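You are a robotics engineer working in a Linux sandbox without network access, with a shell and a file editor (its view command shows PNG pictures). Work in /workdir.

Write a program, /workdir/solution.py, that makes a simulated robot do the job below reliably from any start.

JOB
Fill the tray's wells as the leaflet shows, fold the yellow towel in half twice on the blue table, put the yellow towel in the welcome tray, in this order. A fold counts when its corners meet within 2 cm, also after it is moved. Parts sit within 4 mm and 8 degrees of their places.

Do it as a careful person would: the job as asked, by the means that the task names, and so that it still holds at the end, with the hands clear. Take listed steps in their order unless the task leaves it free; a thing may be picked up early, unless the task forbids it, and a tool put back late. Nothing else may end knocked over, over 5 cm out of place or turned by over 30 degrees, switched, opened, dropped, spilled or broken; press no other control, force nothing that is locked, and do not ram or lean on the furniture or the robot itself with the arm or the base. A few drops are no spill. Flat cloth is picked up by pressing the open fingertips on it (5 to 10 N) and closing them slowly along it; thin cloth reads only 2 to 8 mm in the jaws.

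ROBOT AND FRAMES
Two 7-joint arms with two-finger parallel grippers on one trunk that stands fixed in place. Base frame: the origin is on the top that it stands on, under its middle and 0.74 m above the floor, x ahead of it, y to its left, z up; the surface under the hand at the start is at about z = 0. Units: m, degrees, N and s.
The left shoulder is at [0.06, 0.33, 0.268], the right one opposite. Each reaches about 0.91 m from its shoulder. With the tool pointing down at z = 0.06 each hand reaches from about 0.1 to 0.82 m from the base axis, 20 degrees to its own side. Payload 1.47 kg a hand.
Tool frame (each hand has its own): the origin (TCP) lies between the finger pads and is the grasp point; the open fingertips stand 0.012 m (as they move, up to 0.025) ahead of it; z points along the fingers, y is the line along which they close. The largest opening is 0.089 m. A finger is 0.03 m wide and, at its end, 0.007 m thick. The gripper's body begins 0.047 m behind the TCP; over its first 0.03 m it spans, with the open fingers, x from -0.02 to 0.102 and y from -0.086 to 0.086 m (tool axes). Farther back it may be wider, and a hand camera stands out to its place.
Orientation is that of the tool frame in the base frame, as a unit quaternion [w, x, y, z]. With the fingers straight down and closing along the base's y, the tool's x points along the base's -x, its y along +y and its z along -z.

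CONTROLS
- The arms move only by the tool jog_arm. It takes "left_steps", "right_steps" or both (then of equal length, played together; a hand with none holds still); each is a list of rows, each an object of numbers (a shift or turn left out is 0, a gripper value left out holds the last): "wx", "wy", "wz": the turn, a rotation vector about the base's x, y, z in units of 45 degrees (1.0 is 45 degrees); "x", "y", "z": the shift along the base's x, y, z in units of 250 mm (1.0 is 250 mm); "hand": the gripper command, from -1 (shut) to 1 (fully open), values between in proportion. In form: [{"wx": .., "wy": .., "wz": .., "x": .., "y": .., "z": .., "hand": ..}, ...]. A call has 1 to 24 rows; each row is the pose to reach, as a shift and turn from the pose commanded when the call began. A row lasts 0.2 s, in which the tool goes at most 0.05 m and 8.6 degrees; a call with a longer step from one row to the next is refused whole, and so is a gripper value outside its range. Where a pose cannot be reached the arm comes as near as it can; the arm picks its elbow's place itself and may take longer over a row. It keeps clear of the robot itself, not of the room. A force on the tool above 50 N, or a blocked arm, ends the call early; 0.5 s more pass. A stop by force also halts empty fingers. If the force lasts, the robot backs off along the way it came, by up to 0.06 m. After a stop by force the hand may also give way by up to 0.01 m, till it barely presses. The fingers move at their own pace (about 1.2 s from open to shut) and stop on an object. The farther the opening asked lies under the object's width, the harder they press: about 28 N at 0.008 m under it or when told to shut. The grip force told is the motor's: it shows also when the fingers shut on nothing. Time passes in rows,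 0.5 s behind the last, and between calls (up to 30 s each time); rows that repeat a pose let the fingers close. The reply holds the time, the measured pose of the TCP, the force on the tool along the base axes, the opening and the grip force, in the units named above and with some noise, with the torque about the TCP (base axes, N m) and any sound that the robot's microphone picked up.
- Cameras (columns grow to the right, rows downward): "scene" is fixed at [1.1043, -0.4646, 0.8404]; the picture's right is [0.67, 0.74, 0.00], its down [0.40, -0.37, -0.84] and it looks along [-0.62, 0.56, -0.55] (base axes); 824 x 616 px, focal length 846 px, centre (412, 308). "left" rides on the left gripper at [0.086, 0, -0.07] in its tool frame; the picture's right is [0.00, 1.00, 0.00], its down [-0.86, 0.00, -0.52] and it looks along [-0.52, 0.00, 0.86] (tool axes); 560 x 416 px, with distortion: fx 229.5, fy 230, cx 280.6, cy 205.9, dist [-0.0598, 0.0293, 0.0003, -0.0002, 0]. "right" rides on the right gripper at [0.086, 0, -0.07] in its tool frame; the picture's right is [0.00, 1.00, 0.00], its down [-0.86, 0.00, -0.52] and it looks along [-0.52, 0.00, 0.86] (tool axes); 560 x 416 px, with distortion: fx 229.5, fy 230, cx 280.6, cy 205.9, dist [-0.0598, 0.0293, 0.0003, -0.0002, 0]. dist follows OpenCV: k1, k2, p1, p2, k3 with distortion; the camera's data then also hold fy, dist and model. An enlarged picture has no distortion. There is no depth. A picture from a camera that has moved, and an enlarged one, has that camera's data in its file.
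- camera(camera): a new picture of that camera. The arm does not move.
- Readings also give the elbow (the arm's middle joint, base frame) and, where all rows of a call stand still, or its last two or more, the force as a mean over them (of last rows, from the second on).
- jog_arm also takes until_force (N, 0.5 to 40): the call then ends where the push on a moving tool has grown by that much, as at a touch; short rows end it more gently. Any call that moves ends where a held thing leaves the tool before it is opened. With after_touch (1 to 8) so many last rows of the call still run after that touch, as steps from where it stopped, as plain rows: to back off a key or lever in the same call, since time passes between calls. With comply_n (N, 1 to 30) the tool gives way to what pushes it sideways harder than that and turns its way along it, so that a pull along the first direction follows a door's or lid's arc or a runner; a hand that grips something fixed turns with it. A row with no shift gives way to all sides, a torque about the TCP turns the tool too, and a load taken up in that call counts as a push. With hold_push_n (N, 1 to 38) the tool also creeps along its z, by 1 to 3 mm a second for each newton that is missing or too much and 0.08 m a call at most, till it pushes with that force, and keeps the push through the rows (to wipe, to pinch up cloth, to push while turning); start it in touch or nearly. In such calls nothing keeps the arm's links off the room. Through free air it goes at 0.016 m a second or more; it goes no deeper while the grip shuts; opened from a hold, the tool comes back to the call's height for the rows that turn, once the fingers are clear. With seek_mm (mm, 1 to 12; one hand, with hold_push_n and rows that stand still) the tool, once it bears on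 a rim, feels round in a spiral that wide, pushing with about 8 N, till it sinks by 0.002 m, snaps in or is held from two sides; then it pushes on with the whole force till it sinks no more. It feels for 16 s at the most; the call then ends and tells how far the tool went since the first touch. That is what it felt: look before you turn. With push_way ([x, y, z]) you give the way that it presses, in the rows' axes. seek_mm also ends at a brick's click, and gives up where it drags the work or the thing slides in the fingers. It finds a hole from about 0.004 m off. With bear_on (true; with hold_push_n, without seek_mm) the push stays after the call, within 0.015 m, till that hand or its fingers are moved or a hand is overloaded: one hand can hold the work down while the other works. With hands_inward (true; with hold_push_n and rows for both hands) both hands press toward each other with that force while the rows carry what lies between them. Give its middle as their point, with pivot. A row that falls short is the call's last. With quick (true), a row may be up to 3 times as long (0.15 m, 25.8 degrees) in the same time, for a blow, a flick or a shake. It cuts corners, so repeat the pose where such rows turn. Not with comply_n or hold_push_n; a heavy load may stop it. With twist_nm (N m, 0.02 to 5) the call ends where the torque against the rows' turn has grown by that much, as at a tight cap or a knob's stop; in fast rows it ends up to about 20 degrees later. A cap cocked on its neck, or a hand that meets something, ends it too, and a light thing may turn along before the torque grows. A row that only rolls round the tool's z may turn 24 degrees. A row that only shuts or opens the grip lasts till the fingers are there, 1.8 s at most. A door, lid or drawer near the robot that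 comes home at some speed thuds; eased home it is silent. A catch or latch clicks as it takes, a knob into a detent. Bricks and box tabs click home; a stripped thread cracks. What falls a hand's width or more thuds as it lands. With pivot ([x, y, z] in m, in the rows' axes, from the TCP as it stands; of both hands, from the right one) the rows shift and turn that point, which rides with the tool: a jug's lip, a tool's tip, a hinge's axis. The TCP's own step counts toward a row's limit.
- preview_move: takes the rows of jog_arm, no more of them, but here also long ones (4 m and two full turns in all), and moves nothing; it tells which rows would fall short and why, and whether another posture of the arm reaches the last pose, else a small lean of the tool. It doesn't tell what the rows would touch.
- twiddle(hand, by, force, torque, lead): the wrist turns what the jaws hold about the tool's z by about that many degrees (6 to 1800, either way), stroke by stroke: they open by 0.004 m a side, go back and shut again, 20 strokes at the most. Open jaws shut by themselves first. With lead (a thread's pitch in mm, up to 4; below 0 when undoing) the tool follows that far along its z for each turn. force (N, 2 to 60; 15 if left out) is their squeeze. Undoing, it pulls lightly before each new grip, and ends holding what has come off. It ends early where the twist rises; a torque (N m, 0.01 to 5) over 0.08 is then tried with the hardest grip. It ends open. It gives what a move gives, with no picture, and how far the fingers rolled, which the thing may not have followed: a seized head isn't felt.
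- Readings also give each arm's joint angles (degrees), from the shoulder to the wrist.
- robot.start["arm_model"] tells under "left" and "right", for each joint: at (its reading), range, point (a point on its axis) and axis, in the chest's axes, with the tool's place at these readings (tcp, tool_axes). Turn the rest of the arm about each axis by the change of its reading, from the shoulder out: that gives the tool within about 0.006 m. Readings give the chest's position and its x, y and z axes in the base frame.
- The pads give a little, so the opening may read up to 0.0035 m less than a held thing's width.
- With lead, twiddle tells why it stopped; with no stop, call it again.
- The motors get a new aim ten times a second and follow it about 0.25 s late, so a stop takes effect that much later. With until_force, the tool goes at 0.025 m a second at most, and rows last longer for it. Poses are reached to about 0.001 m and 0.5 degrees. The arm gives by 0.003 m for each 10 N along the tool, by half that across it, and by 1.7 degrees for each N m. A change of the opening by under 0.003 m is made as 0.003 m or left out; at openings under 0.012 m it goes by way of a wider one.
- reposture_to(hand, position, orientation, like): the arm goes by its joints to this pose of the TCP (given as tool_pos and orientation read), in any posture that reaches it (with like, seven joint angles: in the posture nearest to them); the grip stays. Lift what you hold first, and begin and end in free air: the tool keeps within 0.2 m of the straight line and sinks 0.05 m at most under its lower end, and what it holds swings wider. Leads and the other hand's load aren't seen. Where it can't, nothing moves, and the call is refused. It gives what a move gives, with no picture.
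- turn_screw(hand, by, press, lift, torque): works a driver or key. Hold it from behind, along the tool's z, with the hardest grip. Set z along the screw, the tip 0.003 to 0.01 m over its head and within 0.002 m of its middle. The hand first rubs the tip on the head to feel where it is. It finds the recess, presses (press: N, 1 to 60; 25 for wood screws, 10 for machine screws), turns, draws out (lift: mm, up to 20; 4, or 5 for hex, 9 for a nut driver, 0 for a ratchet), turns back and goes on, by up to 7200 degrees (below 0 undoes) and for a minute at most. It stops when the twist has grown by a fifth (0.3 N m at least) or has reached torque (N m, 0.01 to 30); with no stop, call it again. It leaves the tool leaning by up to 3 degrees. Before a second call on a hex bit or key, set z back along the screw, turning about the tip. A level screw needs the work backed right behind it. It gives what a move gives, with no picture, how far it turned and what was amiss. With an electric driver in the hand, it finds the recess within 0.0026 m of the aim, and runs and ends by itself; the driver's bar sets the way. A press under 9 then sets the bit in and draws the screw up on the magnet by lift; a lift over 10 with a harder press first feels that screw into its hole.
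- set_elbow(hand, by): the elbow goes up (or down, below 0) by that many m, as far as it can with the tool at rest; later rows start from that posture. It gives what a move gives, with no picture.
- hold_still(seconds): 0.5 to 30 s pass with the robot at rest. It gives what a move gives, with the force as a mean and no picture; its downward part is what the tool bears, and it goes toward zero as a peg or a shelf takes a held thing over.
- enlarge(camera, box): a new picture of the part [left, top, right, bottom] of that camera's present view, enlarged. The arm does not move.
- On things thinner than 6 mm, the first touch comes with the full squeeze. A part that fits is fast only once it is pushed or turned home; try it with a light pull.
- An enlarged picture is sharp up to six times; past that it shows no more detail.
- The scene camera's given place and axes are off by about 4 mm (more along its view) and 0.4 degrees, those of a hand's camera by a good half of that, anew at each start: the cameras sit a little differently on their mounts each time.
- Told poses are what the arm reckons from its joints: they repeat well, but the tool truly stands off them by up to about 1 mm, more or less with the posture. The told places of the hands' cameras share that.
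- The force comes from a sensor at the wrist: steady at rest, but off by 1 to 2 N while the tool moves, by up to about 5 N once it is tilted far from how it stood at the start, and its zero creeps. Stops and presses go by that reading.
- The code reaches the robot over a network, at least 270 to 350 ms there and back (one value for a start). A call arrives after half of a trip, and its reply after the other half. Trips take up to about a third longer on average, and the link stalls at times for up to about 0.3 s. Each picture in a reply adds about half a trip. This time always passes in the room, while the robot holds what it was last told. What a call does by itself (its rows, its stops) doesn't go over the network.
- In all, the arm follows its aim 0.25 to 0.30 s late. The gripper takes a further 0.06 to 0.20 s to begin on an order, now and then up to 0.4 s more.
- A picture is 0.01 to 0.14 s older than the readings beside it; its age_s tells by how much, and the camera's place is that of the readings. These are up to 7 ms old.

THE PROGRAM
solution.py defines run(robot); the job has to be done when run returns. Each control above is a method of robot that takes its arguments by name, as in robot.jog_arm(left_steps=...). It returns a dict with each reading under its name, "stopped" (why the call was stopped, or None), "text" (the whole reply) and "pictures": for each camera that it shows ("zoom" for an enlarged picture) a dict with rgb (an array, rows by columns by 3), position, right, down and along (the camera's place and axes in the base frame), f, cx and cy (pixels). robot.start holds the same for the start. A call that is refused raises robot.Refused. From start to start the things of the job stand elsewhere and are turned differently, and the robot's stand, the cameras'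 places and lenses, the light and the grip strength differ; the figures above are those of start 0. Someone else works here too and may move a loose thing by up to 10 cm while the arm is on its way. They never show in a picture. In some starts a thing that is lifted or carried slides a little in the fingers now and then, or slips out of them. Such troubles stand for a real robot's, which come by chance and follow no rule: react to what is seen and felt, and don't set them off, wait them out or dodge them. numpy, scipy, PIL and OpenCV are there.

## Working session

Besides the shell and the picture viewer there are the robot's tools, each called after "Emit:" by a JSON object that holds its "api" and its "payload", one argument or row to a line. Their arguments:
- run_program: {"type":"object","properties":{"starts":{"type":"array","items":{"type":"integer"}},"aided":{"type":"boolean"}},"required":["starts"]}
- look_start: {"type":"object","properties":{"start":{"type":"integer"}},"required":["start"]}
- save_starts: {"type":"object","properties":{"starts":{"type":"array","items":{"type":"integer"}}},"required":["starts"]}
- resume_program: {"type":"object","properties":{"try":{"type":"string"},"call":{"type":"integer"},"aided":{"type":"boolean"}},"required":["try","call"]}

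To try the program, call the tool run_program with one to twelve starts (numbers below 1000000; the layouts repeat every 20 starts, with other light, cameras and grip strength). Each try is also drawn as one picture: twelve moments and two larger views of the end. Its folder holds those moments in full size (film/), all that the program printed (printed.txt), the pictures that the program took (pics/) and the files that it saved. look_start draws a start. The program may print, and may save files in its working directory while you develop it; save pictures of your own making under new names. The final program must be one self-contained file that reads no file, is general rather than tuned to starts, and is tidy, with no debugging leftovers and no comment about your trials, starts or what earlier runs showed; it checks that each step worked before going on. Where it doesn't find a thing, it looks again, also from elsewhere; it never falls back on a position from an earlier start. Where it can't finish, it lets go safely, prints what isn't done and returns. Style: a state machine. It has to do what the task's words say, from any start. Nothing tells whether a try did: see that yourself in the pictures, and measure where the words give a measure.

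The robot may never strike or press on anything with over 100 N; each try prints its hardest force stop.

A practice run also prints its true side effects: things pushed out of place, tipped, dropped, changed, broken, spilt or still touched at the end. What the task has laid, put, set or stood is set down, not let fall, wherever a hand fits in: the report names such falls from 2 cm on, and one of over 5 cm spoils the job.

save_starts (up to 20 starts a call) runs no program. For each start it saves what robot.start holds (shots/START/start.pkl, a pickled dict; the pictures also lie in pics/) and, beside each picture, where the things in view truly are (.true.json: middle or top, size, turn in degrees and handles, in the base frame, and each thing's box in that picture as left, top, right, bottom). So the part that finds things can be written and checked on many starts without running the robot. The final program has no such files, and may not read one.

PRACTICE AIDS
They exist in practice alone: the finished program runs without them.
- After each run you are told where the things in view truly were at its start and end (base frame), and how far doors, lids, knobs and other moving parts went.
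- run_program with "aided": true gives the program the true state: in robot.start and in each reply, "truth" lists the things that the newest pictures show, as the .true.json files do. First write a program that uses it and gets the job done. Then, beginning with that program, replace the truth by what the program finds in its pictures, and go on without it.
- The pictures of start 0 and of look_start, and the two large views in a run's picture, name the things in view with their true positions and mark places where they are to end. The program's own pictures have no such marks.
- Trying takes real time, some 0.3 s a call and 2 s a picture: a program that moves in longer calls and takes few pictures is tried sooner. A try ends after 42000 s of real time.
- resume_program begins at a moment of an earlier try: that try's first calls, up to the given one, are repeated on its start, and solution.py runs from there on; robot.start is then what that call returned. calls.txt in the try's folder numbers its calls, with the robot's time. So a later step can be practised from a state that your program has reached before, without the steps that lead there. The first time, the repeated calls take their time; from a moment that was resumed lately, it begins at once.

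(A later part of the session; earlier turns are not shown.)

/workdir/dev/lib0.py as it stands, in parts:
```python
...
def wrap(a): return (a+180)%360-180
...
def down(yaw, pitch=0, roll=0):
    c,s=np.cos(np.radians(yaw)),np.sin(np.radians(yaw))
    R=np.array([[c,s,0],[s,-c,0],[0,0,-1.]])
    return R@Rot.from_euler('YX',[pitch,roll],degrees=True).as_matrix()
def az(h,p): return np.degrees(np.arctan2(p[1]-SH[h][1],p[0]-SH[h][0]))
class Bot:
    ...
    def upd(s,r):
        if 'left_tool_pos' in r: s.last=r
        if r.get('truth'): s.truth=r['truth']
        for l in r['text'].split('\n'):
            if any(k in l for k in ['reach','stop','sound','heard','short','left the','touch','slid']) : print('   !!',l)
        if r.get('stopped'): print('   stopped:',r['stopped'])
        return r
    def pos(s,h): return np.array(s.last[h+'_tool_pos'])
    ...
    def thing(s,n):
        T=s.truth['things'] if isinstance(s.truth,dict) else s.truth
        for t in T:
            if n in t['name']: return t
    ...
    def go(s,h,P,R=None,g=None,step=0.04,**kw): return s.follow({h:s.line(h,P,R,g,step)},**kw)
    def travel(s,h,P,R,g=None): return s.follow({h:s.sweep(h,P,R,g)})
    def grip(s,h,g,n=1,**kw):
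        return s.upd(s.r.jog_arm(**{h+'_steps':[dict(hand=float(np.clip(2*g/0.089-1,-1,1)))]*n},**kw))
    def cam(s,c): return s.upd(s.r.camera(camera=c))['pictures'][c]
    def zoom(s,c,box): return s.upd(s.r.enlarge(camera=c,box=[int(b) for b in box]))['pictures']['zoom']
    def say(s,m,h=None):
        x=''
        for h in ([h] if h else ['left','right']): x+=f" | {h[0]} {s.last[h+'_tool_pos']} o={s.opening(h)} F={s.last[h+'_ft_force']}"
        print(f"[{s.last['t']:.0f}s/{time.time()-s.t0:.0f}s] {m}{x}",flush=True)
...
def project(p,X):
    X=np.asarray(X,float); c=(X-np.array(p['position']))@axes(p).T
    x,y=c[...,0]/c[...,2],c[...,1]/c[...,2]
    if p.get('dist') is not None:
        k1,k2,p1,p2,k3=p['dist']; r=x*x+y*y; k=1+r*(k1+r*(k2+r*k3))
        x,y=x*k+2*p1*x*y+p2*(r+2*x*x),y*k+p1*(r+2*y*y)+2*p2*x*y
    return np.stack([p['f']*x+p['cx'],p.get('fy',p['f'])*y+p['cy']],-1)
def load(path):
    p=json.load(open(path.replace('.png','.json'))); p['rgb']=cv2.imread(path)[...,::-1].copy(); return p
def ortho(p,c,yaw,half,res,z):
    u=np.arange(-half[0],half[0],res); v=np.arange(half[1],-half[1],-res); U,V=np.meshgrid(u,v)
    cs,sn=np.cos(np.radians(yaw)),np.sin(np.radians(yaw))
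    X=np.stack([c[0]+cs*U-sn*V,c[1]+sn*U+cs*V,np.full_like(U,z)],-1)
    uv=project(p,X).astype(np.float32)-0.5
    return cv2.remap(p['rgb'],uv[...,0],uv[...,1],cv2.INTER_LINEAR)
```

Emit:
{"api": "run_program", "payload": {
  "starts": [1],
  "aided": true
}}

```text
start 1: the program ran to its end; ended at 35 s after 22 calls; force stops 0; side effects: none; picture: runs/004_start1/film.png
truly, at the start (base frame, m): oak welcome tray middle [0.244, 0.678, 0.017], turned 78.0 degrees; blue tooth tumbler middle [0.172, 0.04, 0.043], turned -26.0 degrees; little shampoo bottle middle [0.265, 0.028, 0.039], turned 55.0 degrees; little gel bottle middle [0.367, -0.09, 0.043], turned -115.0 degrees; little lotion bottle middle [0.479, 0.158, 0.046], turned -24.0 degrees; wrapped rose soap middle [0.322, 0.038, 0.031], turned 79.0 degrees; yellow towel middle [0.284, 0.238, 0.022], its own corners [[0.196, 0.189, 0.009], [0.313, 0.321, 0.003], [0.296, 0.258, 0.064], [0.343, 0.087, 0.003]], 25% lying open; blue table top [0.17, 0.3, 0.0], turned 90.0 degrees; welcome tray top [0.251, 0.715, 0.006], turned 78.0 degrees
truly, at the end (base frame, m): oak welcome tray middle [0.244, 0.678, 0.017], turned 78.0 degrees; blue tooth tumbler middle [0.172, 0.04, 0.043], turned -26.0 degrees; little shampoo bottle middle [0.265, 0.028, 0.039], turned 55.0 degrees; little gel bottle middle [0.367, -0.09, 0.043], turned -115.0 degrees; little lotion bottle middle [0.479, 0.158, 0.046], turned -24.0 degrees; wrapped rose soap middle [0.322, 0.038, 0.031], turned 79.0 degrees; yellow towel middle [0.284, 0.238, 0.022], its own corners [[0.196, 0.189, 0.009], [0.313, 0.321, 0.003], [0.296, 0.258, 0.064], [0.343, 0.087, 0.003]], 25% lying open; blue table top [0.17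, 0.3, 0.0], turned 90.0 degrees; welcome tray top [0.251, 0.715, 0.006], turned 78.0 degrees; welcome tray leaflet middle [-0.064, 0.686, 0.133], turned 90.0 degrees
: [0.3, 0.32, 0.034], 'yaw': 78.0, 'tilt': 0, 'foot_top_z': [0.0, 0.034]}, {'name': 'blue tooth tumbler', 'centre': [0.172, 0.04, 0.043], 'size': [0.058, 0.055, 0.085], 'yaw': -26.0, 'tilt': 0, 'foot_top_z': [0.0, 0.085]}, {'name': 'little shampoo bottle', 'centre': [0.265, 0.028, 0.039], 'size': [0.031, 0.031, 0.078], 'yaw': 55.0, 'tilt': 0, 'foot_top_z': [0.0, 0.078]}, {'name': 'little gel bottle', 'centre': [0.367, -0.09, 0.043], 'size': [0.028, 0.028, 0.085], 'yaw': -115.0, 'tilt': 0, 'foot_top_z': [0.0, 0.085]}, {'name': 'little lotion bottle', 'centre': [0.479, 0.158, 0.046], 'size': [0.026, 0.026, 0.092], 'yaw': -24.0, 'tilt': 0, 'foot_top_z': [0.0, 0.092]}, {'name': 'wrapped rose soap', 'centre': [0.322, 0.038, 0.031], 'size': [0.049, 0.019, 0.062], 'yaw': 79.0, 'tilt': 0, 'foot_top_z': [0.0, 0.062]}, {'name': 'yellow towel', 'centre': [0.284, 0.238, 0.022], 'corners': [[0.196, 0.189, 0.009], [0.343, 0.087, 0.003], [0.324, 0.361, 0.019], [0.289, 0.38, 0.013]], 'top_z': 0.064, 'own_corners': [[0.196, 0.189, 0.009], [0.313, 0.321, 0.003], [0.296, 0.258, 0.064], [0.343, 0.087, 0.003]], 'lies_open': 0.25}, {'name': 'blue table', 'top': [0.17, 0.3, 0.0], 'size': [1.34, 0.68], 'yaw': 90.0}, {'name': 'welcome tray', 'top': [0.251, 0.715, 0.006], 'size': [0.204, 0.3], 'yaw': 78.0}]
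[3s/6s] view 180 | l [0.172, 0.5749, 0.1693] o=0.0889 F=[-0.2, -0.1, 0.0]
[-66.5, -37.7, 1.0, 159.7, 0.8, 58.2, 113.8]
[281.02877604 213.16544696]
[7s/18s] view 90 | l [0.2227, 0.6257, 0.1707] o=0.0889 F=[-0.3, -0.4, -0.1]
[-46.0, -22.4, -14.8, 148.2, -6.7, 53.7, 34.2]
[280.75281818 212.74151551]
[12s/29s] view 0 | l [0.2713, 0.5756, 0.17] o=0.0889 F=[-0.2, 0.0, 0.0]
[-25.8, -26.5, -22.6, 150.4, -12.4, 55.0, -38.8]
[280.92577388 211.04360741]
   !! stops so far: 1
   !! stopped in row 11 (left hand): the arm was blocked (forearm on something outside); the commanded pose is now the measured one
   stopped: stopped in row 11 (left hand): the arm was blocked (forearm on something outside); the commanded pose is now the measured one
[16s/42s] view -90 | l [0.2352, 0.54, 0.1676] o=0.0889 F=[-0.2, -0.1, -0.1]
[-23.4, -39.4, -25.8, 158.1, -18.6, 60.5, -97.7]
[274.66238479 203.6273768 ]
   !! stops so far: 1
   !! stops so far: 1
[25s/61s] view | r [0.3303, 0.1204, 0.1604] o=0.0889 F=[0.1, -0.1, 0.2]
   !! stops so far: 1
[30s/72s] view | r [0.3592, -0.0004, 0.1597] o=0.0889 F=[-0.1, 0.1, 0.3]
   !! stops so far: 1
[34s/83s] view | r [0.2803, -0.0495, 0.1602] o=0.0889 F=[0.1, 0.1, 0.3]
```

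View /workdir/runs/004_start1/film.png

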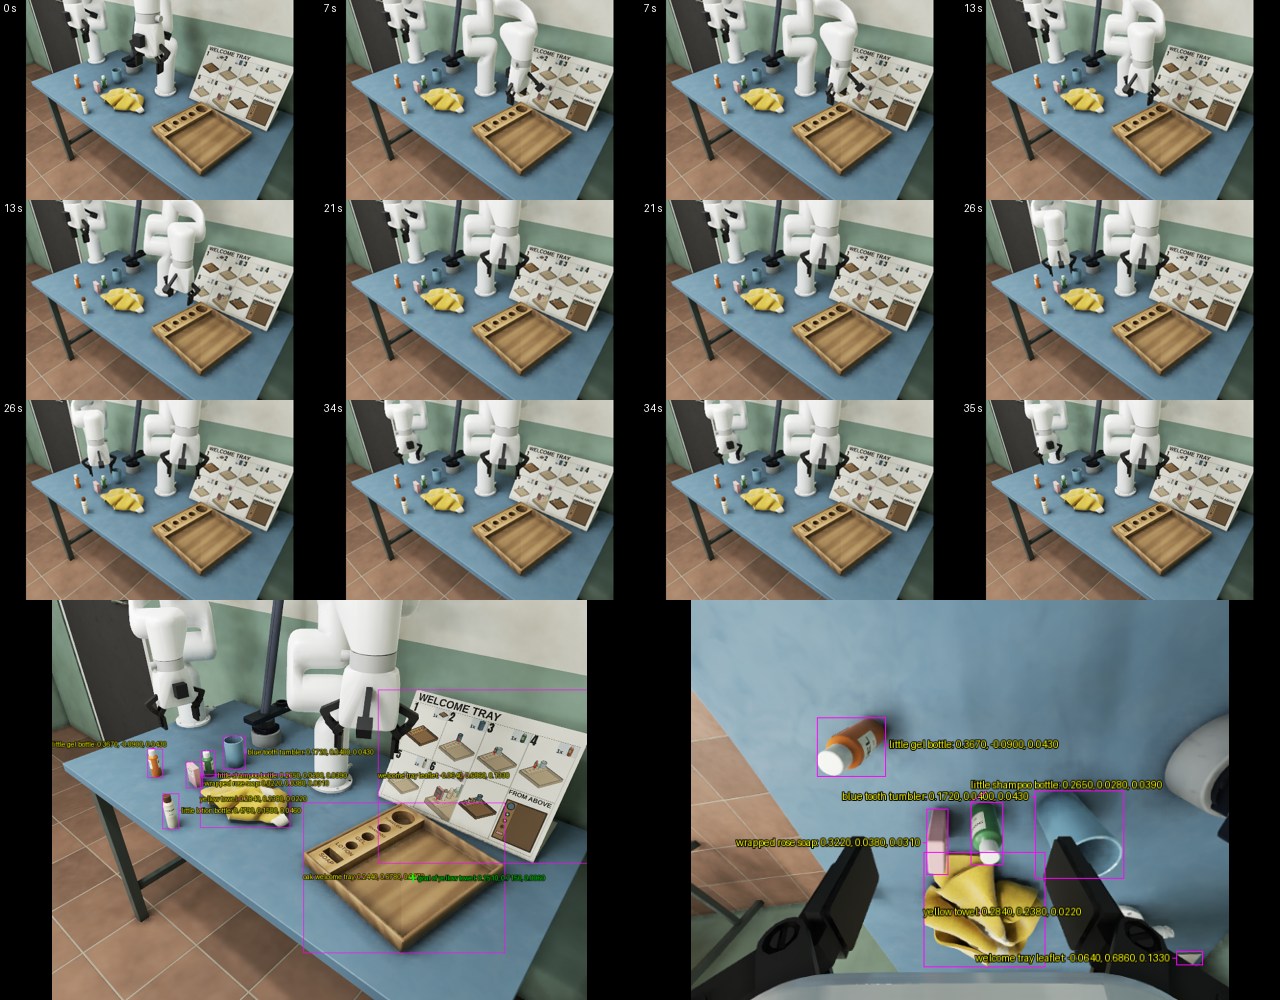

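```bash
cd /workdir; ls runs/004_start1/pics/*.png runs/004_start1/film; cat > dev/t1.py <<'EOF'
from lib0 import *
import glob
fs=sorted(glob.glob('/workdir/runs/004_start1/pics/*zoom.png'))
ims=[]
for f in fs[:4]:
    p=load(f); im=ortho(p,[0.244,0.678],78-90,(0.17,0.16),0.0005,0.030)
    ims.append(im[280:])
cv2.imwrite('/workdir/view/a.jpg',np.vstack([np.hstack(ims[:2]),np.hstack(ims[2:])])[...,::-1],[1,92])
ims=[cv2.resize(cv2.imread(f),(660,500)) for f in fs[4:]]
cv2.imwrite('/workdir/view/b.jpg',np.hstack(ims),[1,92])
EOF
cd dev; python3 t1.py
```

```text
runs/004_start1/pics/000_left.png
runs/004_start1/pics/000_right.png
runs/004_start1/pics/000_scene.png
runs/004_start1/pics/002_left.png
runs/004_start1/pics/003_zoom.png
runs/004_start1/pics/006_left.png
runs/004_start1/pics/007_zoom.png
runs/004_start1/pics/009_left.png
runs/004_start1/pics/010_zoom.png
runs/004_start1/pics/013_left.png
runs/004_start1/pics/014_zoom.png
runs/004_start1/pics/018_right.png
runs/004_start1/pics/019_zoom.png
runs/004_start1/pics/022_right.png
runs/004_start1/pics/023_zoom.png
runs/004_start1/pics/026_right.png
runs/004_start1/pics/027_zoom.png

runs/004_start1/film:
00_0s.png
01_7s.png
02_7s.png
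03_13s.png
04_13s.png
05_21s.png
06_21s.png
07_26s.png
08_26s.png
09_34s.png
10_34s.png
11_35s.png
```

```bash
cd /workdir/dev; cat > kin.py <<'EOF'
from lib0 import *
M=pickle.load(open('/workdir/shots/0/start.pkl','rb'))['arm_model']
def fk(h,q):
    m=M[h]; T=np.eye(4); pts=[]
    for i in range(7):
        pts.append(T[:3,:3]@m['point'][i]+T[:3,3]+[0,0,0.268])
        R=Rot.from_rotvec(np.array(m['axis'][i])*np.radians(q[i]-m['at'][i])).as_matrix(); p=np.array(m['point'][i])
        A=np.eye(4); A[:3,:3]=R; A[:3,3]=p-R@p; T=T@A
    pts.append(T[:3,:3]@m['tcp']+T[:3,3]+[0,0,0.268])
    return np.array(pts),T[:3,:3]@np.array(m['tool_axes']).T
if __name__=='__main__':
    for q in [[-23.4, -39.4, -25.8, 158.1, -18.6, 60.5, -97.7],[-25.8, -26.5, -22.6, 150.4, -12.4, 55.0, -38.8],[-66.5, -37.7, 1.0, 159.7, 0.8, 58.2, 113.8]]:
        P,R=fk('left',q); d=P[4]-P[3]; print(np.round(P[[2,3,4,7]],3).tolist())
    # wall foot from the scene picture of start 1
    p=pickle.load(open('/workdir/shots/1/start.pkl','rb'))['pictures']['scene']
    im=p['rgb'][...,::-1].copy()
    for x in [-0.17,-0.22,-0.27,-0.32]:
        uv=project(p,[[x,y,-0.74] for y in (-3,-0.5)]).astype(int); print(x,uv.tolist())
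EOF
python3 kin.py
```

```text
[[-0.111, 0.256, 0.494], [-0.086, 0.292, 0.524], [0.175, 0.499, 0.415], [0.235, 0.54, 0.168]]
[[-0.058, 0.273, 0.53], [-0.027, 0.31, 0.552], [0.213, 0.527, 0.417], [0.271, 0.576, 0.17]]
[[-0.011, 0.166, 0.5], [0.006, 0.203, 0.532], [0.141, 0.506, 0.416], [0.172, 0.575, 0.169]]
-0.17 [[-23, 168], [279, 352]]
-0.22 [[-14, 165], [290, 345]]
-0.27 [[-4, 162], [301, 339]]
-0.32 [[4, 159], [311, 332]]
```

View /workdir/view/a.jpg

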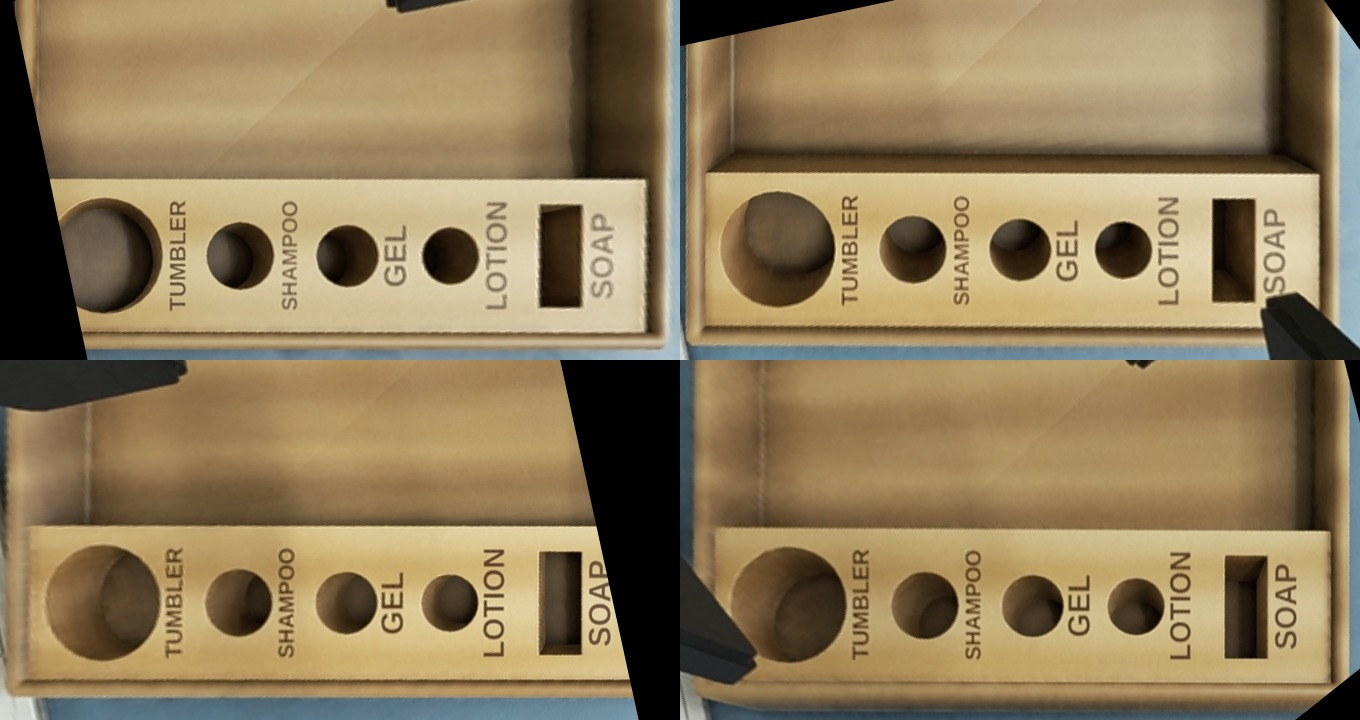

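View /workdir/view/b.jpg

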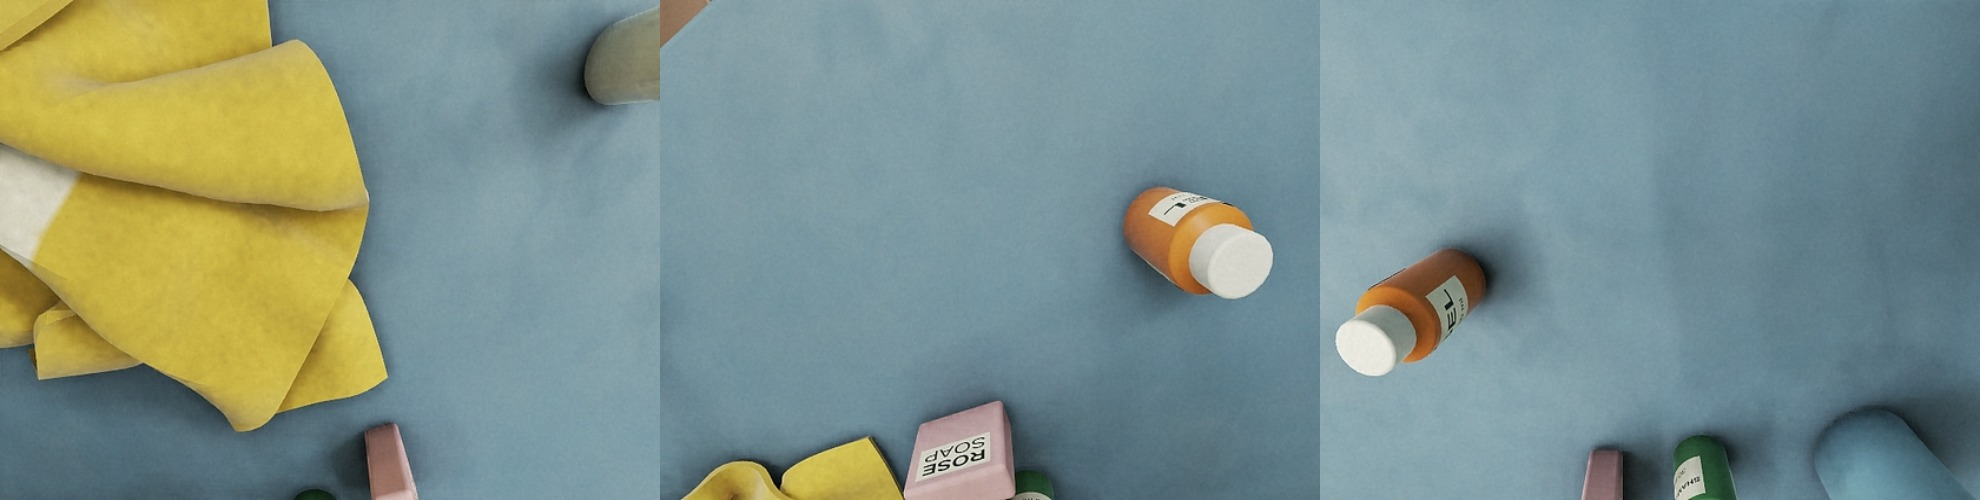

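```bash
cd /workdir; cat > solution.py <<'EOF'
import sys; sys.path.insert(0,'/workdir/dev')
from lib0 import *
W={'tumbler':(-0.1172,0.055,0.068),'shampoo':(-0.0494,0.031,0.060),'gel':(0.0042,0.028,0.064),'lotion':(0.0559,0.026,0.070),'soap':(0.111,0.049,0.056)}
def run(robot):
    b=Bot(robot); T={n:b.thing(n) for n in W}
    t=b.thing('oak'); c=np.array(t['centre']); yaw=t['yaw']
    ex=np.array([np.cos(np.radians(yaw)),np.sin(np.radians(yaw)),0]); ey=np.array([-ex[1],ex[0],0])
    b.travel('right',[0.3,-0.6,0.3],down(-90))
    h='left'
    for n,(u,w,gz) in W.items():
        p=np.array(T[n]['centre']); a=az(h,p)
        psi={'tumbler':-20,'shampoo':0,'gel':-30,'lotion':-20,'soap':79-90}[n]
        b.travel(h,[p[0],p[1],0.20],down(psi),g=w+0.025)
        b.go(h,[p[0],p[1],gz],down(psi)); b.say('at '+n,h)
        b.grip(h,w-0.005); b.say('gripped %s'%b.last['left_grasp_force'],h)
        b.go(h,[p[0],p[1],0.20]); b.say('lifted',h)
        if n in('shampoo','soap','tumbler'): b.cam(h)
        q=c-0.104*ex-u*ey; psi=yaw-90
        b.travel(h,[q[0],q[1],0.20],down(psi))
        b.go(h,[q[0],q[1],gz+0.042],down(psi)); b.go(h,[q[0],q[1],gz+0.036],down(psi)); b.say('over',h); print(b.last['left_elbow'])
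        r=b.go(h,[q[0],q[1],gz],down(psi),step=0.005,until_force=4); b.say('down',h)
        if b.pos(h)[2]>gz+0.02:
            r=b.upd(robot.jog_arm(left_steps=[{}]*4,hold_push_n=8,seek_mm=5)); print(r['text'][-400:]); b.say('seek',h)
        b.grip(h,w+0.015); p=b.pos(h); b.go(h,[p[0],p[1],0.20])
    b.cam('scene'); print(b.truth)
EOF
```

```text
(no output)
```

Emit:
{"api": "run_program", "payload": {
  "starts": [1],
  "aided": true
}}

```text
start 1: the program ran to its end; ended at 211 s after 64 calls; force stops 0; side effects: none; picture: runs/005_start1/film.png
truly, at the start (base frame, m): oak welcome tray middle [0.244, 0.678, 0.017], turned 78.0 degrees; blue tooth tumbler middle [0.172, 0.04, 0.043], turned -26.0 degrees; little shampoo bottle middle [0.265, 0.028, 0.039], turned 55.0 degrees; little gel bottle middle [0.367, -0.09, 0.043], turned -115.0 degrees; little lotion bottle middle [0.479, 0.158, 0.046], turned -24.0 degrees; wrapped rose soap middle [0.322, 0.038, 0.031], turned 79.0 degrees; yellow towel middle [0.284, 0.238, 0.022], its own corners [[0.196, 0.189, 0.009], [0.313, 0.321, 0.003], [0.296, 0.258, 0.064], [0.343, 0.087, 0.003]], 25% lying open; blue table top [0.17, 0.3, 0.0], turned 90.0 degrees; welcome tray top [0.251, 0.715, 0.006], turned 78.0 degrees
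truly, at the end (base frame, m): oak welcome tray middle [0.244, 0.683, 0.017], turned 78.0 degrees; blue tooth tumbler middle [0.109, 0.605, 0.049], turned -12.0 degrees; little shampoo bottle middle [0.174, 0.591, 0.045], turned 47.0 degrees; little gel bottle middle [0.227, 0.581, 0.049], turned -94.0 degrees; little lotion bottle middle [0.277, 0.57, 0.052], turned -16.0 degrees; wrapped rose soap middle [0.35, 0.556, 0.041], turned 79.0 degrees; yellow towel middle [0.284, 0.238, 0.022], its own corners [[0.196, 0.189, 0.009], [0.313, 0.321, 0.003], [0.296, 0.258, 0.064], [0.343, 0.087, 0.003]], 25% lying open; blue table top [0.17, 0.3, 0.0], turned 90.0 degrees; welcome tray top [0.252, 0.72, 0.006], turned 78.0 degrees; welcome tray leaflet middle [-0.064, 0.686, 0.133], turned 90.0 degrees
anged by as much as was asked; the commanded pose now lies on the row's line, as far along as the tool got
   stopped: stopped in row 3 (left hand): the force on the tool changed by as much as was asked; the commanded pose now lies on the row's line, as far along as the tool got
[190s/516s] down | l [0.3308, 0.5541, 0.086] o=0.0489 F=[-0.1, -0.3, -0.3]
   !! the left tool went since the first touch: [0.0021, 0.0045, -0.0072]
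   !! stops so far: 3
 [-14.7, -26.3, -27.6, 127.1, -12.1, 77.0, 53.0]
right_elbow: [-0.0311, -0.3309, 0.551]
left joints allow a turn about the tool's z of: [130.0, -220.0]
the left tool went since the first touch: [0.0021, 0.0045, -0.0072]
chest position: [-0.0001, 0.0, 0.268]
chest axes: [[1.0, 0.0, 0.0001], [0.0, 1.0, 0.0001], [-0.0001, -0.0001, 1.0]]
hardest press of base, trunk or arm so far: 73 N
stops so far: 3
[207s/564s] seek | l [0.3327, 0.559, 0.0787] o=0.0489 F=[-2.7, -3.8, 5.6]
   !! stops so far: 3
   !! stops so far: 3
[{'name': 'oak welcome tray', 'centre': [0.244, 0.683, 0.017], 'size': [0.3, 0.32, 0.034], 'yaw': 78.0, 'tilt': 0, 'foot_top_z': [0.0, 0.034]}, {'name': 'blue tooth tumbler', 'centre': [0.109, 0.605, 0.049], 'size': [0.058, 0.055, 0.085], 'yaw': -12.0, 'tilt': 0, 'foot_top_z': [0.006, 0.091]}, {'name': 'little shampoo bottle', 'centre': [0.174, 0.591, 0.045], 'size': [0.031, 0.031, 0.078], 'yaw': 47.0, 'tilt': 0, 'foot_top_z': [0.006, 0.084]}, {'name': 'little gel bottle', 'centre': [0.227, 0.581, 0.049], 'size': [0.028, 0.028, 0.085], 'yaw': -94.0, 'tilt': 0, 'foot_top_z': [0.006, 0.091]}, {'name': 'little lotion bottle', 'centre': [0.277, 0.57, 0.052], 'size': [0.026, 0.026, 0.092], 'yaw': -16.0, 'tilt': 0, 'foot_top_z': [0.006, 0.098]}, {'name': 'wrapped rose soap', 'centre': [0.35, 0.556, 0.041], 'size': [0.049, 0.019, 0.062], 'yaw': 79.0, 'tilt': 83, 'foot_top_z': [0.028, 0.054]}, {'name': 'yellow towel', 'centre': [0.284, 0.238, 0.022], 'corners': [[0.196, 0.189, 0.009], [0.343, 0.087, 0.003], [0.324, 0.361, 0.019], [0.289, 0.38, 0.013]], 'top_z': 0.064, 'own_corners': [[0.196, 0.189, 0.009], [0.313, 0.321, 0.003], [0.296, 0.258, 0.064], [0.343, 0.087, 0.003]], 'lies_open': 0.25}, {'name': 'blue table', 'top': [0.17, 0.3, 0.0], 'size':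 [1.34, 0.68], 'yaw': 90.0}, {'name': 'welcome tray', 'top': [0.252, 0.72, 0.006], 'size': [0.204, 0.3], 'yaw': 78.0}, {'name': 'welcome tray leaflet', 'centre': [-0.064, 0.686, 0.133], 'size': [0.42, 0.193, 0.265], 'yaw': 90.0, 'tilt': 0, 'foot_top_z': [0.0, 0.265]}]
```

```bash
cd /workdir; grep -vE "stops so far|^chest|^\[\{|right_|joint angles|torque|orientation|stopped:" runs/005_start1/printed.txt | cut -c1-220; python3 -c "
import cv2,glob,numpy as np
fs=sorted(glob.glob('runs/005_start1/pics/0[0-9][0-9]_left.png'))[1:]+sorted(glob.glob('runs/005_start1/pics/*scene.png'))[-1:]
cv2.imwrite('view/a.jpg',np.hstack([cv2.resize(cv2.imread(f),(500,372)) for f in fs]))"
```

```text
[19s/40s] at tumbler | l [0.1716, 0.0405, 0.0679] o=0.0801 F=[-0.2, 0.2, -0.3]
[21s/46s] gripped 16.6 | l [0.1717, 0.0403, 0.0682] o=0.0559 F=[-0.3, -0.3, 0.0]
[22s/53s] lifted | l [0.1724, 0.0401, 0.2001] o=0.0559 F=[-0.2, -0.2, -1.3]
   !! stopped in row 20 (left hand): the arm was blocked; the commanded pose is now the measured one
[31s/82s] over | l [0.1072, 0.6008, 0.1038] o=0.0559 F=[-0.2, -0.1, -1.0]
[-0.0651, 0.266, 0.5311]
   !! stopped in row 3 (left hand): the force on the tool changed by as much as was asked; the commanded pose now lies on the row's line, as far along as the tool got
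[33s/87s] down | l [0.1081, 0.6018, 0.0981] o=0.0556 F=[0.0, -0.8, 0.8]
   !! the left tool went since the first touch: [0.0037, -0.0002, -0.0277]
   !! stopped in row 4 (left hand): it sank and bears again, or is held from two sides; the commanded pose is now the measured one
 about the tool's z of: [130.0, -310.0]
the left tool went since the first touch: [0.0037, -0.0002, -0.0277]
hardest press of base, trunk or arm so far: 32 N
stopped in row 4 (left hand): it sank and bears again, or is held from two sides; the commanded pose is now the measured one
[48s/143s] seek | l [0.1113, 0.602, 0.0704] o=0.0541 F=[-0.5, -0.4, 0.2]
   !! stopped in row 4 (left hand): the arm was blocked (forearm on something outside); the commanded pose is now the measured one
[59s/168s] at shampoo | l [0.2651, 0.0277, 0.0604] o=0.0556 F=[0.3, -0.3, -0.1]
[61s/174s] gripped 13.3 | l [0.2648, 0.028, 0.0605] o=0.0304 F=[0.0, -0.1, 0.3]
[63s/180s] lifted | l [0.265, 0.0281, 0.2] o=0.0304 F=[-0.1, -0.1, -0.6]
[71s/208s] over | l [0.1745, 0.5864, 0.0958] o=0.0304 F=[0.0, -0.2, -0.5]
[-0.0422, 0.2969, 0.5459]
   !! stopped in row 4 (left hand): the force on the tool changed by as much as was asked; the commanded pose now lies on the row's line, as far along as the tool got
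[73s/213s] down | l [0.1743, 0.5865, 0.0895] o=0.0304 F=[-0.1, -0.3, -0.5]
   !! the left tool went since the first touch: [-0.0045, -0.0044, -0.0047]
gles: [-14.6, -26.3, -27.7, 127.1, -12.2, 77.0, 53.0]
left joints allow a turn about the tool's z of: [140.0, -290.0]
the left tool went since the first touch: [-0.0045, -0.0044, -0.0047]
hardest press of base, trunk or arm so far: 63 N
[91s/285s] seek | l [0.1697, 0.5833, 0.0616] o=0.0304 F=[3.7, -3.2, 7.5]
   !! stopped in row 4 (left hand): the arm was blocked (forearm on something outside); the commanded pose is now the measured one
[105s/316s] at gel | l [0.3663, -0.0902, 0.0639] o=0.0533 F=[0.1, 0.3, -0.4]
[107s/321s] gripped 17.9 | l [0.3667, -0.0897, 0.0639] o=0.0281 F=[0.2, -0.5, 0.0]
[108s/326s] lifted | l [0.367, -0.0898, 0.2002] o=0.0281 F=[0.1, -0.2, -0.7]
[118s/354s] over | l [0.2263, 0.5752, 0.0996] o=0.0281 F=[-0.1, -0.4, -0.5]
[-0.0217, 0.3142, 0.554]
   !! stopped in row 3 (left hand): the force on the tool changed by as much as was asked; the commanded pose now lies on the row's line, as far along as the tool got
[120s/359s] down | l [0.2268, 0.5758, 0.0938] o=0.0281 F=[0.1, -0.2, 0.1]
   !! the left tool went since the first touch: [-0.0035, 0.0022, -0.0246]
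   !! stopped in row 4 (left hand): it sank and bears again, or is held from two sides; the commanded pose is now the measured one
 about the tool's z of: [150.0, -250.0]
the left tool went since the first touch: [-0.0035, 0.0022, -0.0246]
hardest press of base, trunk or arm so far: 73 N
stopped in row 4 (left hand): it sank and bears again, or is held from two sides; the commanded pose is now the measured one
[134s/404s] seek | l [0.2235, 0.5784, 0.0692] o=0.0281 F=[0.0, 0.2, -0.3]
[143s/420s] at lotion | l [0.4796, 0.1578, 0.071] o=0.0512 F=[0.0, -0.2, 0.0]
[145s/424s] gripped 15.1 | l [0.4794, 0.1581, 0.0708] o=0.026 F=[0.0, -0.1, 0.0]
[147s/428s] lifted | l [0.4788, 0.1583, 0.1992] o=0.026 F=[0.1, -0.7, -0.8]
[153s/441s] over | l [0.2777, 0.565, 0.1071] o=0.026 F=[0.1, -0.4, -0.7]
[0.0071, 0.3291, 0.561]
   !! stopped in row 3 (left hand): the force on the tool changed by as much as was asked; the commanded pose now lies on the row's line, as far along as the tool got
[154s/444s] down | l [0.2768, 0.5647, 0.1006] o=0.026 F=[-0.3, -0.4, 0.1]
   !! the left tool went since the first touch: [-0.0034, 0.002, -0.0248]
   !! stopped in row 4 (left hand): it sank and bears again, or is held from two sides; the commanded pose is now the measured one
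n about the tool's z of: [160.0, -240.0]
the left tool went since the first touch: [-0.0034, 0.002, -0.0248]
hardest press of base, trunk or arm so far: 73 N
stopped in row 4 (left hand): it sank and bears again, or is held from two sides; the commanded pose is now the measured one
[165s/471s] seek | l [0.2753, 0.5675, 0.0757] o=0.026 F=[-0.2, -0.5, 0.1]
[176s/488s] at soap | l [0.3216, 0.0373, 0.0561] o=0.0736 F=[0.2, -0.1, -0.4]
[178s/492s] gripped 16.5 | l [0.3216, 0.0374, 0.056] o=0.0489 F=[0.1, -0.2, 0.1]
[180s/495s] lifted | l [0.3214, 0.0384, 0.2002] o=0.0489 F=[0.2, -0.1, -1.0]
[188s/513s] over | l [0.3305, 0.5537, 0.0928] o=0.0489 F=[-0.1, -0.1, -0.6]
[0.0548, 0.3461, 0.5649]
   !! stopped in row 3 (left hand): the force on the tool changed by as much as was asked; the commanded pose now lies on the row's line, as far along as the tool got
[190s/516s] down | l [0.3308, 0.5541, 0.086] o=0.0489 F=[-0.1, -0.3, -0.3]
   !! the left tool went since the first touch: [0.0021, 0.0045, -0.0072]
 [-14.7, -26.3, -27.6, 127.1, -12.1, 77.0, 53.0]
left joints allow a turn about the tool's z of: [130.0, -220.0]
the left tool went since the first touch: [0.0021, 0.0045, -0.0072]
hardest press of base, trunk or arm so far: 73 N
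[207s/564s] seek | l [0.3327, 0.559, 0.0787] o=0.0489 F=[-2.7, -3.8, 5.6]
```

View /workdir/view/a.jpg

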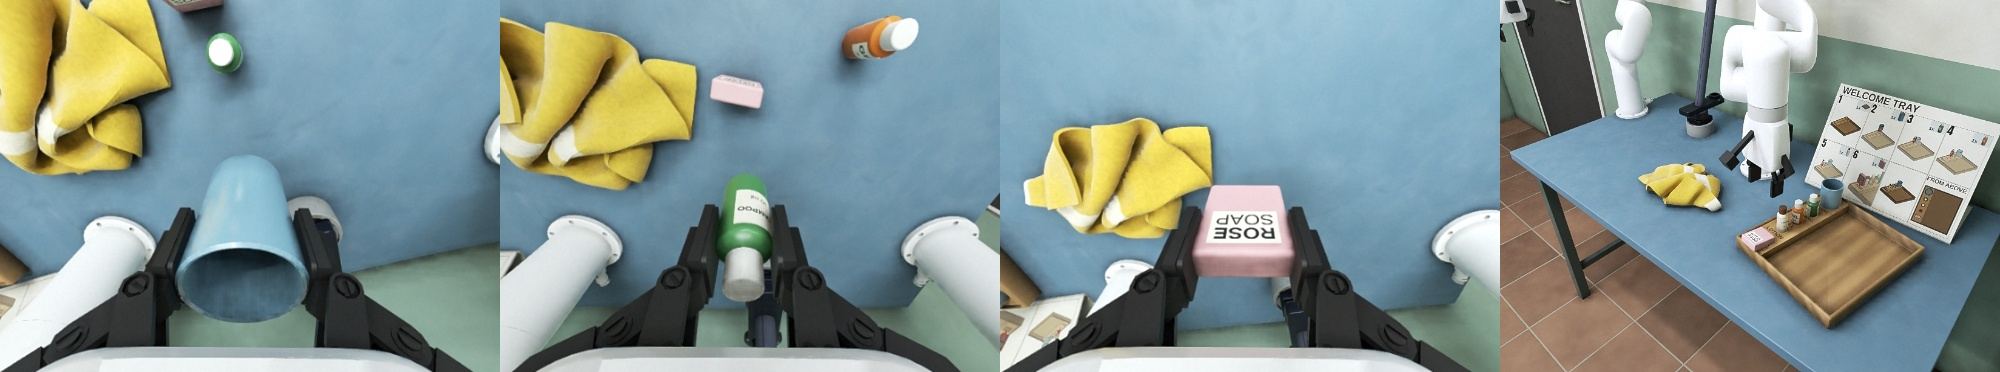

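```bash
cd /workdir; cat >> dev/lib0.py <<'EOF'
def corners(b): return np.array(b.thing('towel')['own_corners'])
def rep(b,m='',cam='scene'):
    b.cam(cam); t=b.thing('towel'); b.say(m); 
    if t: print('     corners',t['own_corners'],'open',t['lies_open'],'top',t['top_z'], {k:v for k,v in t.items() if k not in('own_corners','lies_open','top_z','corners','centre','name')})
def hv(g): return float(np.clip(2*g/0.089-1,-1,1))
def pinch(b,h,p,R,g=0.045,push=7,rows=10):
    b.go(h,[p[0],p[1],0.034],R,g=g)
    b.go(h,[p[0],p[1],0.010],R,step=0.004,until_force=3); b.say('touch',h)
    b.upd(b.r.jog_arm(**{h+'_steps':[dict(hand=hv(g))]*2+[dict(hand=hv(g*(1-k/rows))) for k in range(1,rows+1)]+[dict(hand=-1)]*2},hold_push_n=push)); b.say('pinched',h)
EOF
sed -i "s/if any(k in l for k in \['reach','stop','sound','heard','short','left the','touch','slid'\]) : print('   !!',l)/if any(k in l for k in ['reach','sound','heard','short','left the','touch','slid']) : print('   !!',l[:200])/; s/print('   stopped:',r\['stopped'\])/print('   stopped:',r['stopped'][:90])/" dev/lib0.py
cat > dev/mont.py <<'EOF'
import sys,glob,cv2,numpy as np,os
run=sys.argv[1]; pat=sys.argv[2] if len(sys.argv)>2 else ''; cols=int(sys.argv[3]) if len(sys.argv)>3 else 4
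d=sorted(glob.glob(f'/workdir/runs/{run}*'))[-1] if run!='last' else sorted(glob.glob('/workdir/runs/*'))[-1]
fs=[f for f in sorted(glob.glob(d+'/pics/*.png')) if not os.path.basename(f).startswith('000') and any(p in os.path.basename(f) for p in pat.split(','))]
if len(sys.argv)>4: fs=eval('fs['+sys.argv[4]+']')
w=int(os.environ.get('W',1600))//cols; h=w*3//4; ims=[]
for f in fs:
    im=cv2.resize(cv2.imread(f),(w,h),interpolation=cv2.INTER_AREA); cv2.putText(im,os.path.basename(f)[:-4],(4,16),0,0.5,(0,0,255),1); ims.append(im)
while len(ims)%cols: ims.append(np.zeros_like(ims[0]))
cv2.imwrite('/workdir/view/a.jpg',np.vstack([np.hstack(ims[i:i+cols]) for i in range(0,len(ims),cols)]),[1,88]); print(d,len(fs))
EOF
cat > solution.py <<'EOF'
import sys; sys.path.insert(0,'/workdir/dev')
from lib0 import *
def run(robot):
    b=Bot(robot); rep(b,'begin'); C=corners(b)
    b.travel('left',[0.42,0.55,0.3],down(30))
    h='right'; c=C[3]; inward=np.array([-0.25,0.97,0]); p=c+0.02*inward
    R=down(np.degrees(np.arctan2(inward[1],inward[0]))-90)
    b.travel(h,[p[0],p[1],0.12],R); b.cam(h)
    pinch(b,h,p,R); b.cam(h)
    b.go(h,[p[0],p[1],0.08]); rep(b,'lifted',h)
    b.go(h,[0.36,0.05,0.3]); rep(b,'mid')
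    b.go(h,[0.38,0.0,0.58]); b.upd(robot.hold_still(seconds=1)); rep(b,'high'); print(b.last['right_elbow'])
EOF
```

```text
(no output)
```

Emit:
{"api": "resume_program", "payload": {
  "try": "runs/005_start1",
  "call": 64,
  "aided": true
}}

```text
start 1: the program ran to its end; ended at 241 s after 16 calls; force stops 0; side effects: face towel is still touched; picture: runs/006_start1/film.png
truly, at the start (base frame, m): oak welcome tray middle [0.244, 0.678, 0.017], turned 78.0 degrees; blue tooth tumbler middle [0.172, 0.04, 0.043], turned -26.0 degrees; little shampoo bottle middle [0.265, 0.028, 0.039], turned 55.0 degrees; little gel bottle middle [0.367, -0.09, 0.043], turned -115.0 degrees; little lotion bottle middle [0.479, 0.158, 0.046], turned -24.0 degrees; wrapped rose soap middle [0.322, 0.038, 0.031], turned 79.0 degrees; yellow towel middle [0.284, 0.238, 0.022], its own corners [[0.196, 0.189, 0.009], [0.313, 0.321, 0.003], [0.296, 0.258, 0.064], [0.343, 0.087, 0.003]], 25% lying open; blue table top [0.17, 0.3, 0.0], turned 90.0 degrees; welcome tray top [0.251, 0.715, 0.006], turned 78.0 degrees
truly, at the end (base frame, m): oak welcome tray middle [0.244, 0.683, 0.017], turned 78.0 degrees; blue tooth tumbler middle [0.109, 0.605, 0.049], turned -12.0 degrees; little shampoo bottle middle [0.174, 0.591, 0.045], turned 47.0 degrees; little gel bottle middle [0.227, 0.581, 0.049], turned -94.0 degrees; little lotion bottle middle [0.277, 0.57, 0.052], turned -16.0 degrees; wrapped rose soap middle [0.35, 0.556, 0.041], turned 79.0 degrees; yellow towel middle [0.357, 0.0, 0.244], its own corners [[0.409, -0.016, 0.26], [0.315, -0.101, 0.003], [0.4, 0.092, 0.085], [0.38, 0.005, 0.514]], 14% lying open; blue table top [0.17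, 0.3, 0.0], turned 90.0 degrees; welcome tray top [0.252, 0.72, 0.006], turned 78.0 degrees
[211s/3s] begin | l [0.3331, 0.5594, 0.198] o=0.064 F=[-0.4, -0.4, -0.5] | r [0.2994, -0.6002, 0.2999] o=0.0889 F=[0.2, -0.1, 0.4]
     corners [[0.196, 0.189, 0.009], [0.313, 0.321, 0.003], [0.296, 0.258, 0.064], [0.343, 0.087, 0.003]] open 0.25 top 0.064 {}
   stopped: stopped in row 4 (right hand): the force on the tool changed by as much as was asked; the 
[225s/44s] touch | r [0.3382, 0.1077, 0.0314] o=0.0455 F=[0.1, 0.2, 2.2]
[231s/92s] pinched | r [0.3387, 0.1076, 0.0313] o=0.0044 F=[0.7, 0.0, 6.2]
[233s/111s] lifted | l [0.4209, 0.5502, 0.2999] o=0.064 F=[-0.1, -0.3, -0.5] | r [0.3366, 0.1054, 0.0764] o=0.0039 F=[0.1, 0.2, 0.2]
     corners [[0.194, 0.191, 0.009], [0.315, 0.319, 0.004], [0.307, 0.246, 0.058], [0.339, 0.105, 0.047]] open 0.27 top 0.062 {}
[236s/131s] mid | l [0.4209, 0.5502, 0.3] o=0.064 F=[-0.3, -0.3, -0.6] | r [0.3602, 0.0505, 0.3] o=0.0039 F=[0.0, 0.2, 0.0]
     corners [[0.379, -0.028, 0.026], [0.317, 0.281, 0.003], [0.362, 0.194, 0.017], [0.363, 0.05, 0.27]] open 0.26 top 0.285 {}
   !! right hand out of reach, approached as far as the arm can: row 8 (row 8: the arm is stretched; short by 0.037 m and 0.0 degrees)
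[240s/164s] high | l [0.4209, 0.5502, 0.2999] o=0.064 F=[-0.1, -0.2, -0.6] | r [0.3773, 0.0053, 0.5443] o=0.0039 F=[0.3, 0.3, -0.5]
     corners [[0.411, -0.021, 0.261], [0.315, -0.1, 0.003], [0.408, 0.09, 0.085], [0.38, 0.005, 0.514]] open 0.14 top 0.529 {}
[0.182, -0.2048, 0.5091]
```

```bash
cd /workdir; python3 dev/mont.py last '' 3 1:
```

```text
/workdir/runs/006_start1 6
```

View /workdir/view/a.jpg

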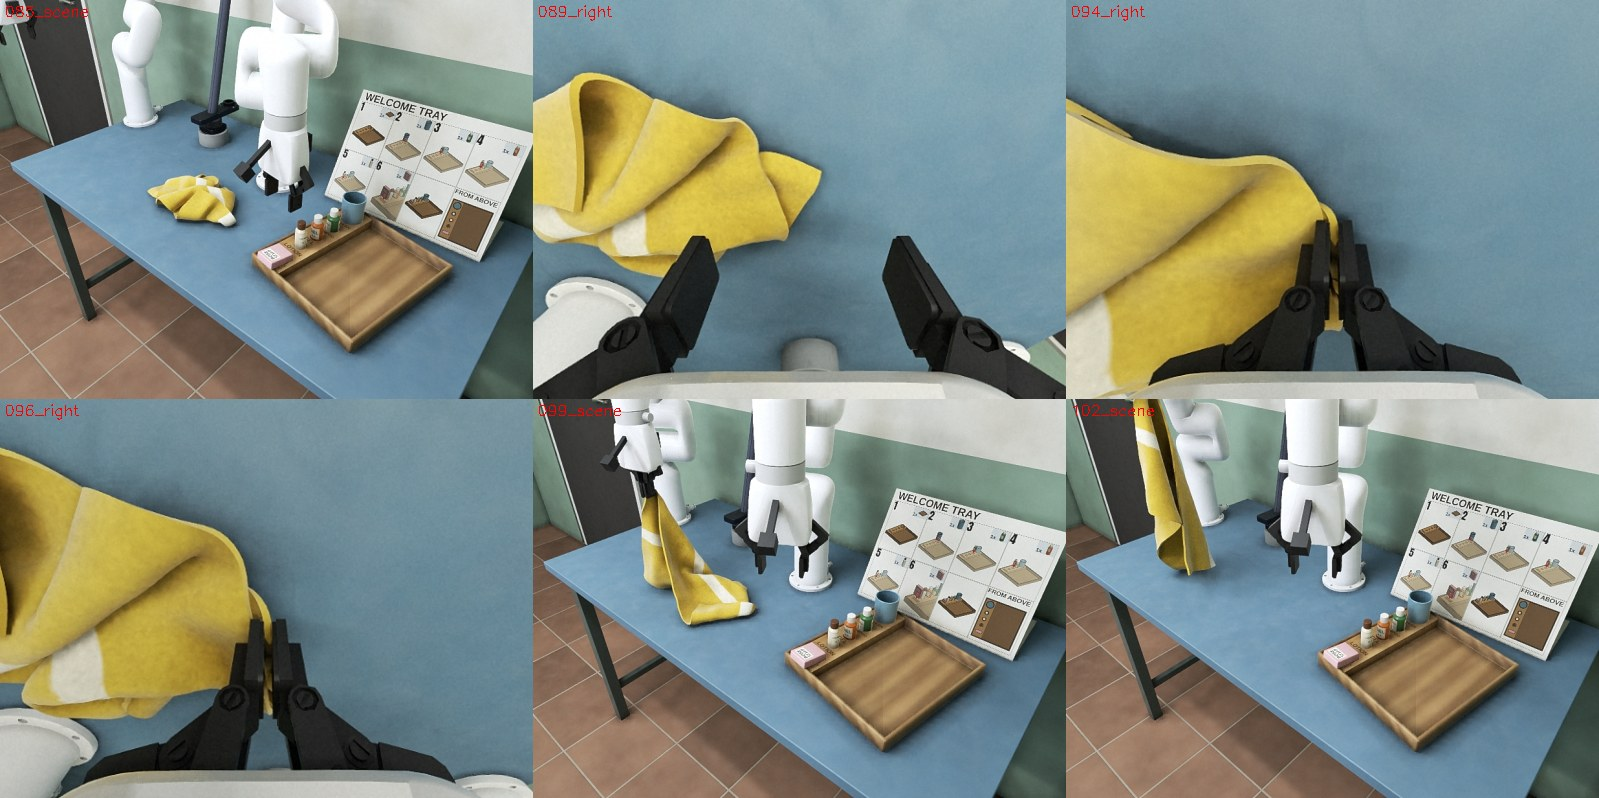

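```bash
cd /workdir; which gcc cc g++ clang tcc rustc; cat >> dev/kin.py <<'EOF'
from scipy.optimize import least_squares
def ik_planar(h,P,R,turn=None):
    s=-1 if h=='left' else 1
    a=az(h,P-0.25*R[:,2]); j1=s*(a if turn is None else turn)
    yaw=np.degrees(np.arctan2(R[1,0],R[0,0]))
    def res(x):
        Q,RR=fk(h,[j1,*x]); return np.r_[(Q[-1]-P)*100,Rot.from_matrix(RR@R.T).as_rotvec()*20]
    r=least_squares(res,[-10,0,120,0,70,-s*wrap(yaw-a)])
    return np.r_[j1,r.x],r.cost
def quat(R):
    q=Rot.from_matrix(R).as_quat(); return [float(q[3]),*map(float,q[:3])]
EOF
cat > solution.py <<'EOF'
import sys; sys.path.insert(0,'/workdir/dev')
from kin import *
def run(robot):
    b=Bot(robot); print('begin',time.time()%10000); h='left'
    def J(m): b.say(m,h); print('    ',b.last[h+'_joint angles'],b.last[h+'_elbow'])
    def rp(P,R,turn=None):
        P=np.array(P); q,c=ik_planar(h,P,R,turn); print('  like',np.round(q,1),c)
        b.upd(robot.reposture_to(hand=h,position=list(map(float,P)),orientation=quat(R),like=list(map(float,q)))); J('repost')
    b.travel('right',[0.45,-0.35,0.3],down(120))
    rp([0.25,0.55,0.22],down(50),85)
    b.go(h,[0.19,0.46,0.20]); J('in')
    b.go(h,[0.19,0.46,0.12]); J('down')
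    b.go(h,[0.19,0.46,0.20]); J('up')
    b.travel(h,[0.4,0.4,0.22],down(10)); J('out')
    b.travel(h,[0.3,0.1,0.22],down(-40)); J('right')
    b.travel(h,[0.2,0.15,0.2],down(-40)); J('near')
    print('end',time.time()%10000)
EOF
```

```text
which: no gcc in (/usr/local/sbin:/usr/local/bin:/usr/sbin:/usr/bin:/sbin:/bin)
which: no cc in (/usr/local/sbin:/usr/local/bin:/usr/sbin:/usr/bin:/sbin:/bin)
which: no g++ in (/usr/local/sbin:/usr/local/bin:/usr/sbin:/usr/bin:/sbin:/bin)
which: no clang in (/usr/local/sbin:/usr/local/bin:/usr/sbin:/usr/bin:/sbin:/bin)
which: no tcc in (/usr/local/sbin:/usr/local/bin:/usr/sbin:/usr/bin:/sbin:/bin)
which: no rustc in (/usr/local/sbin:/usr/local/bin:/usr/sbin:/usr/bin:/sbin:/bin)
```

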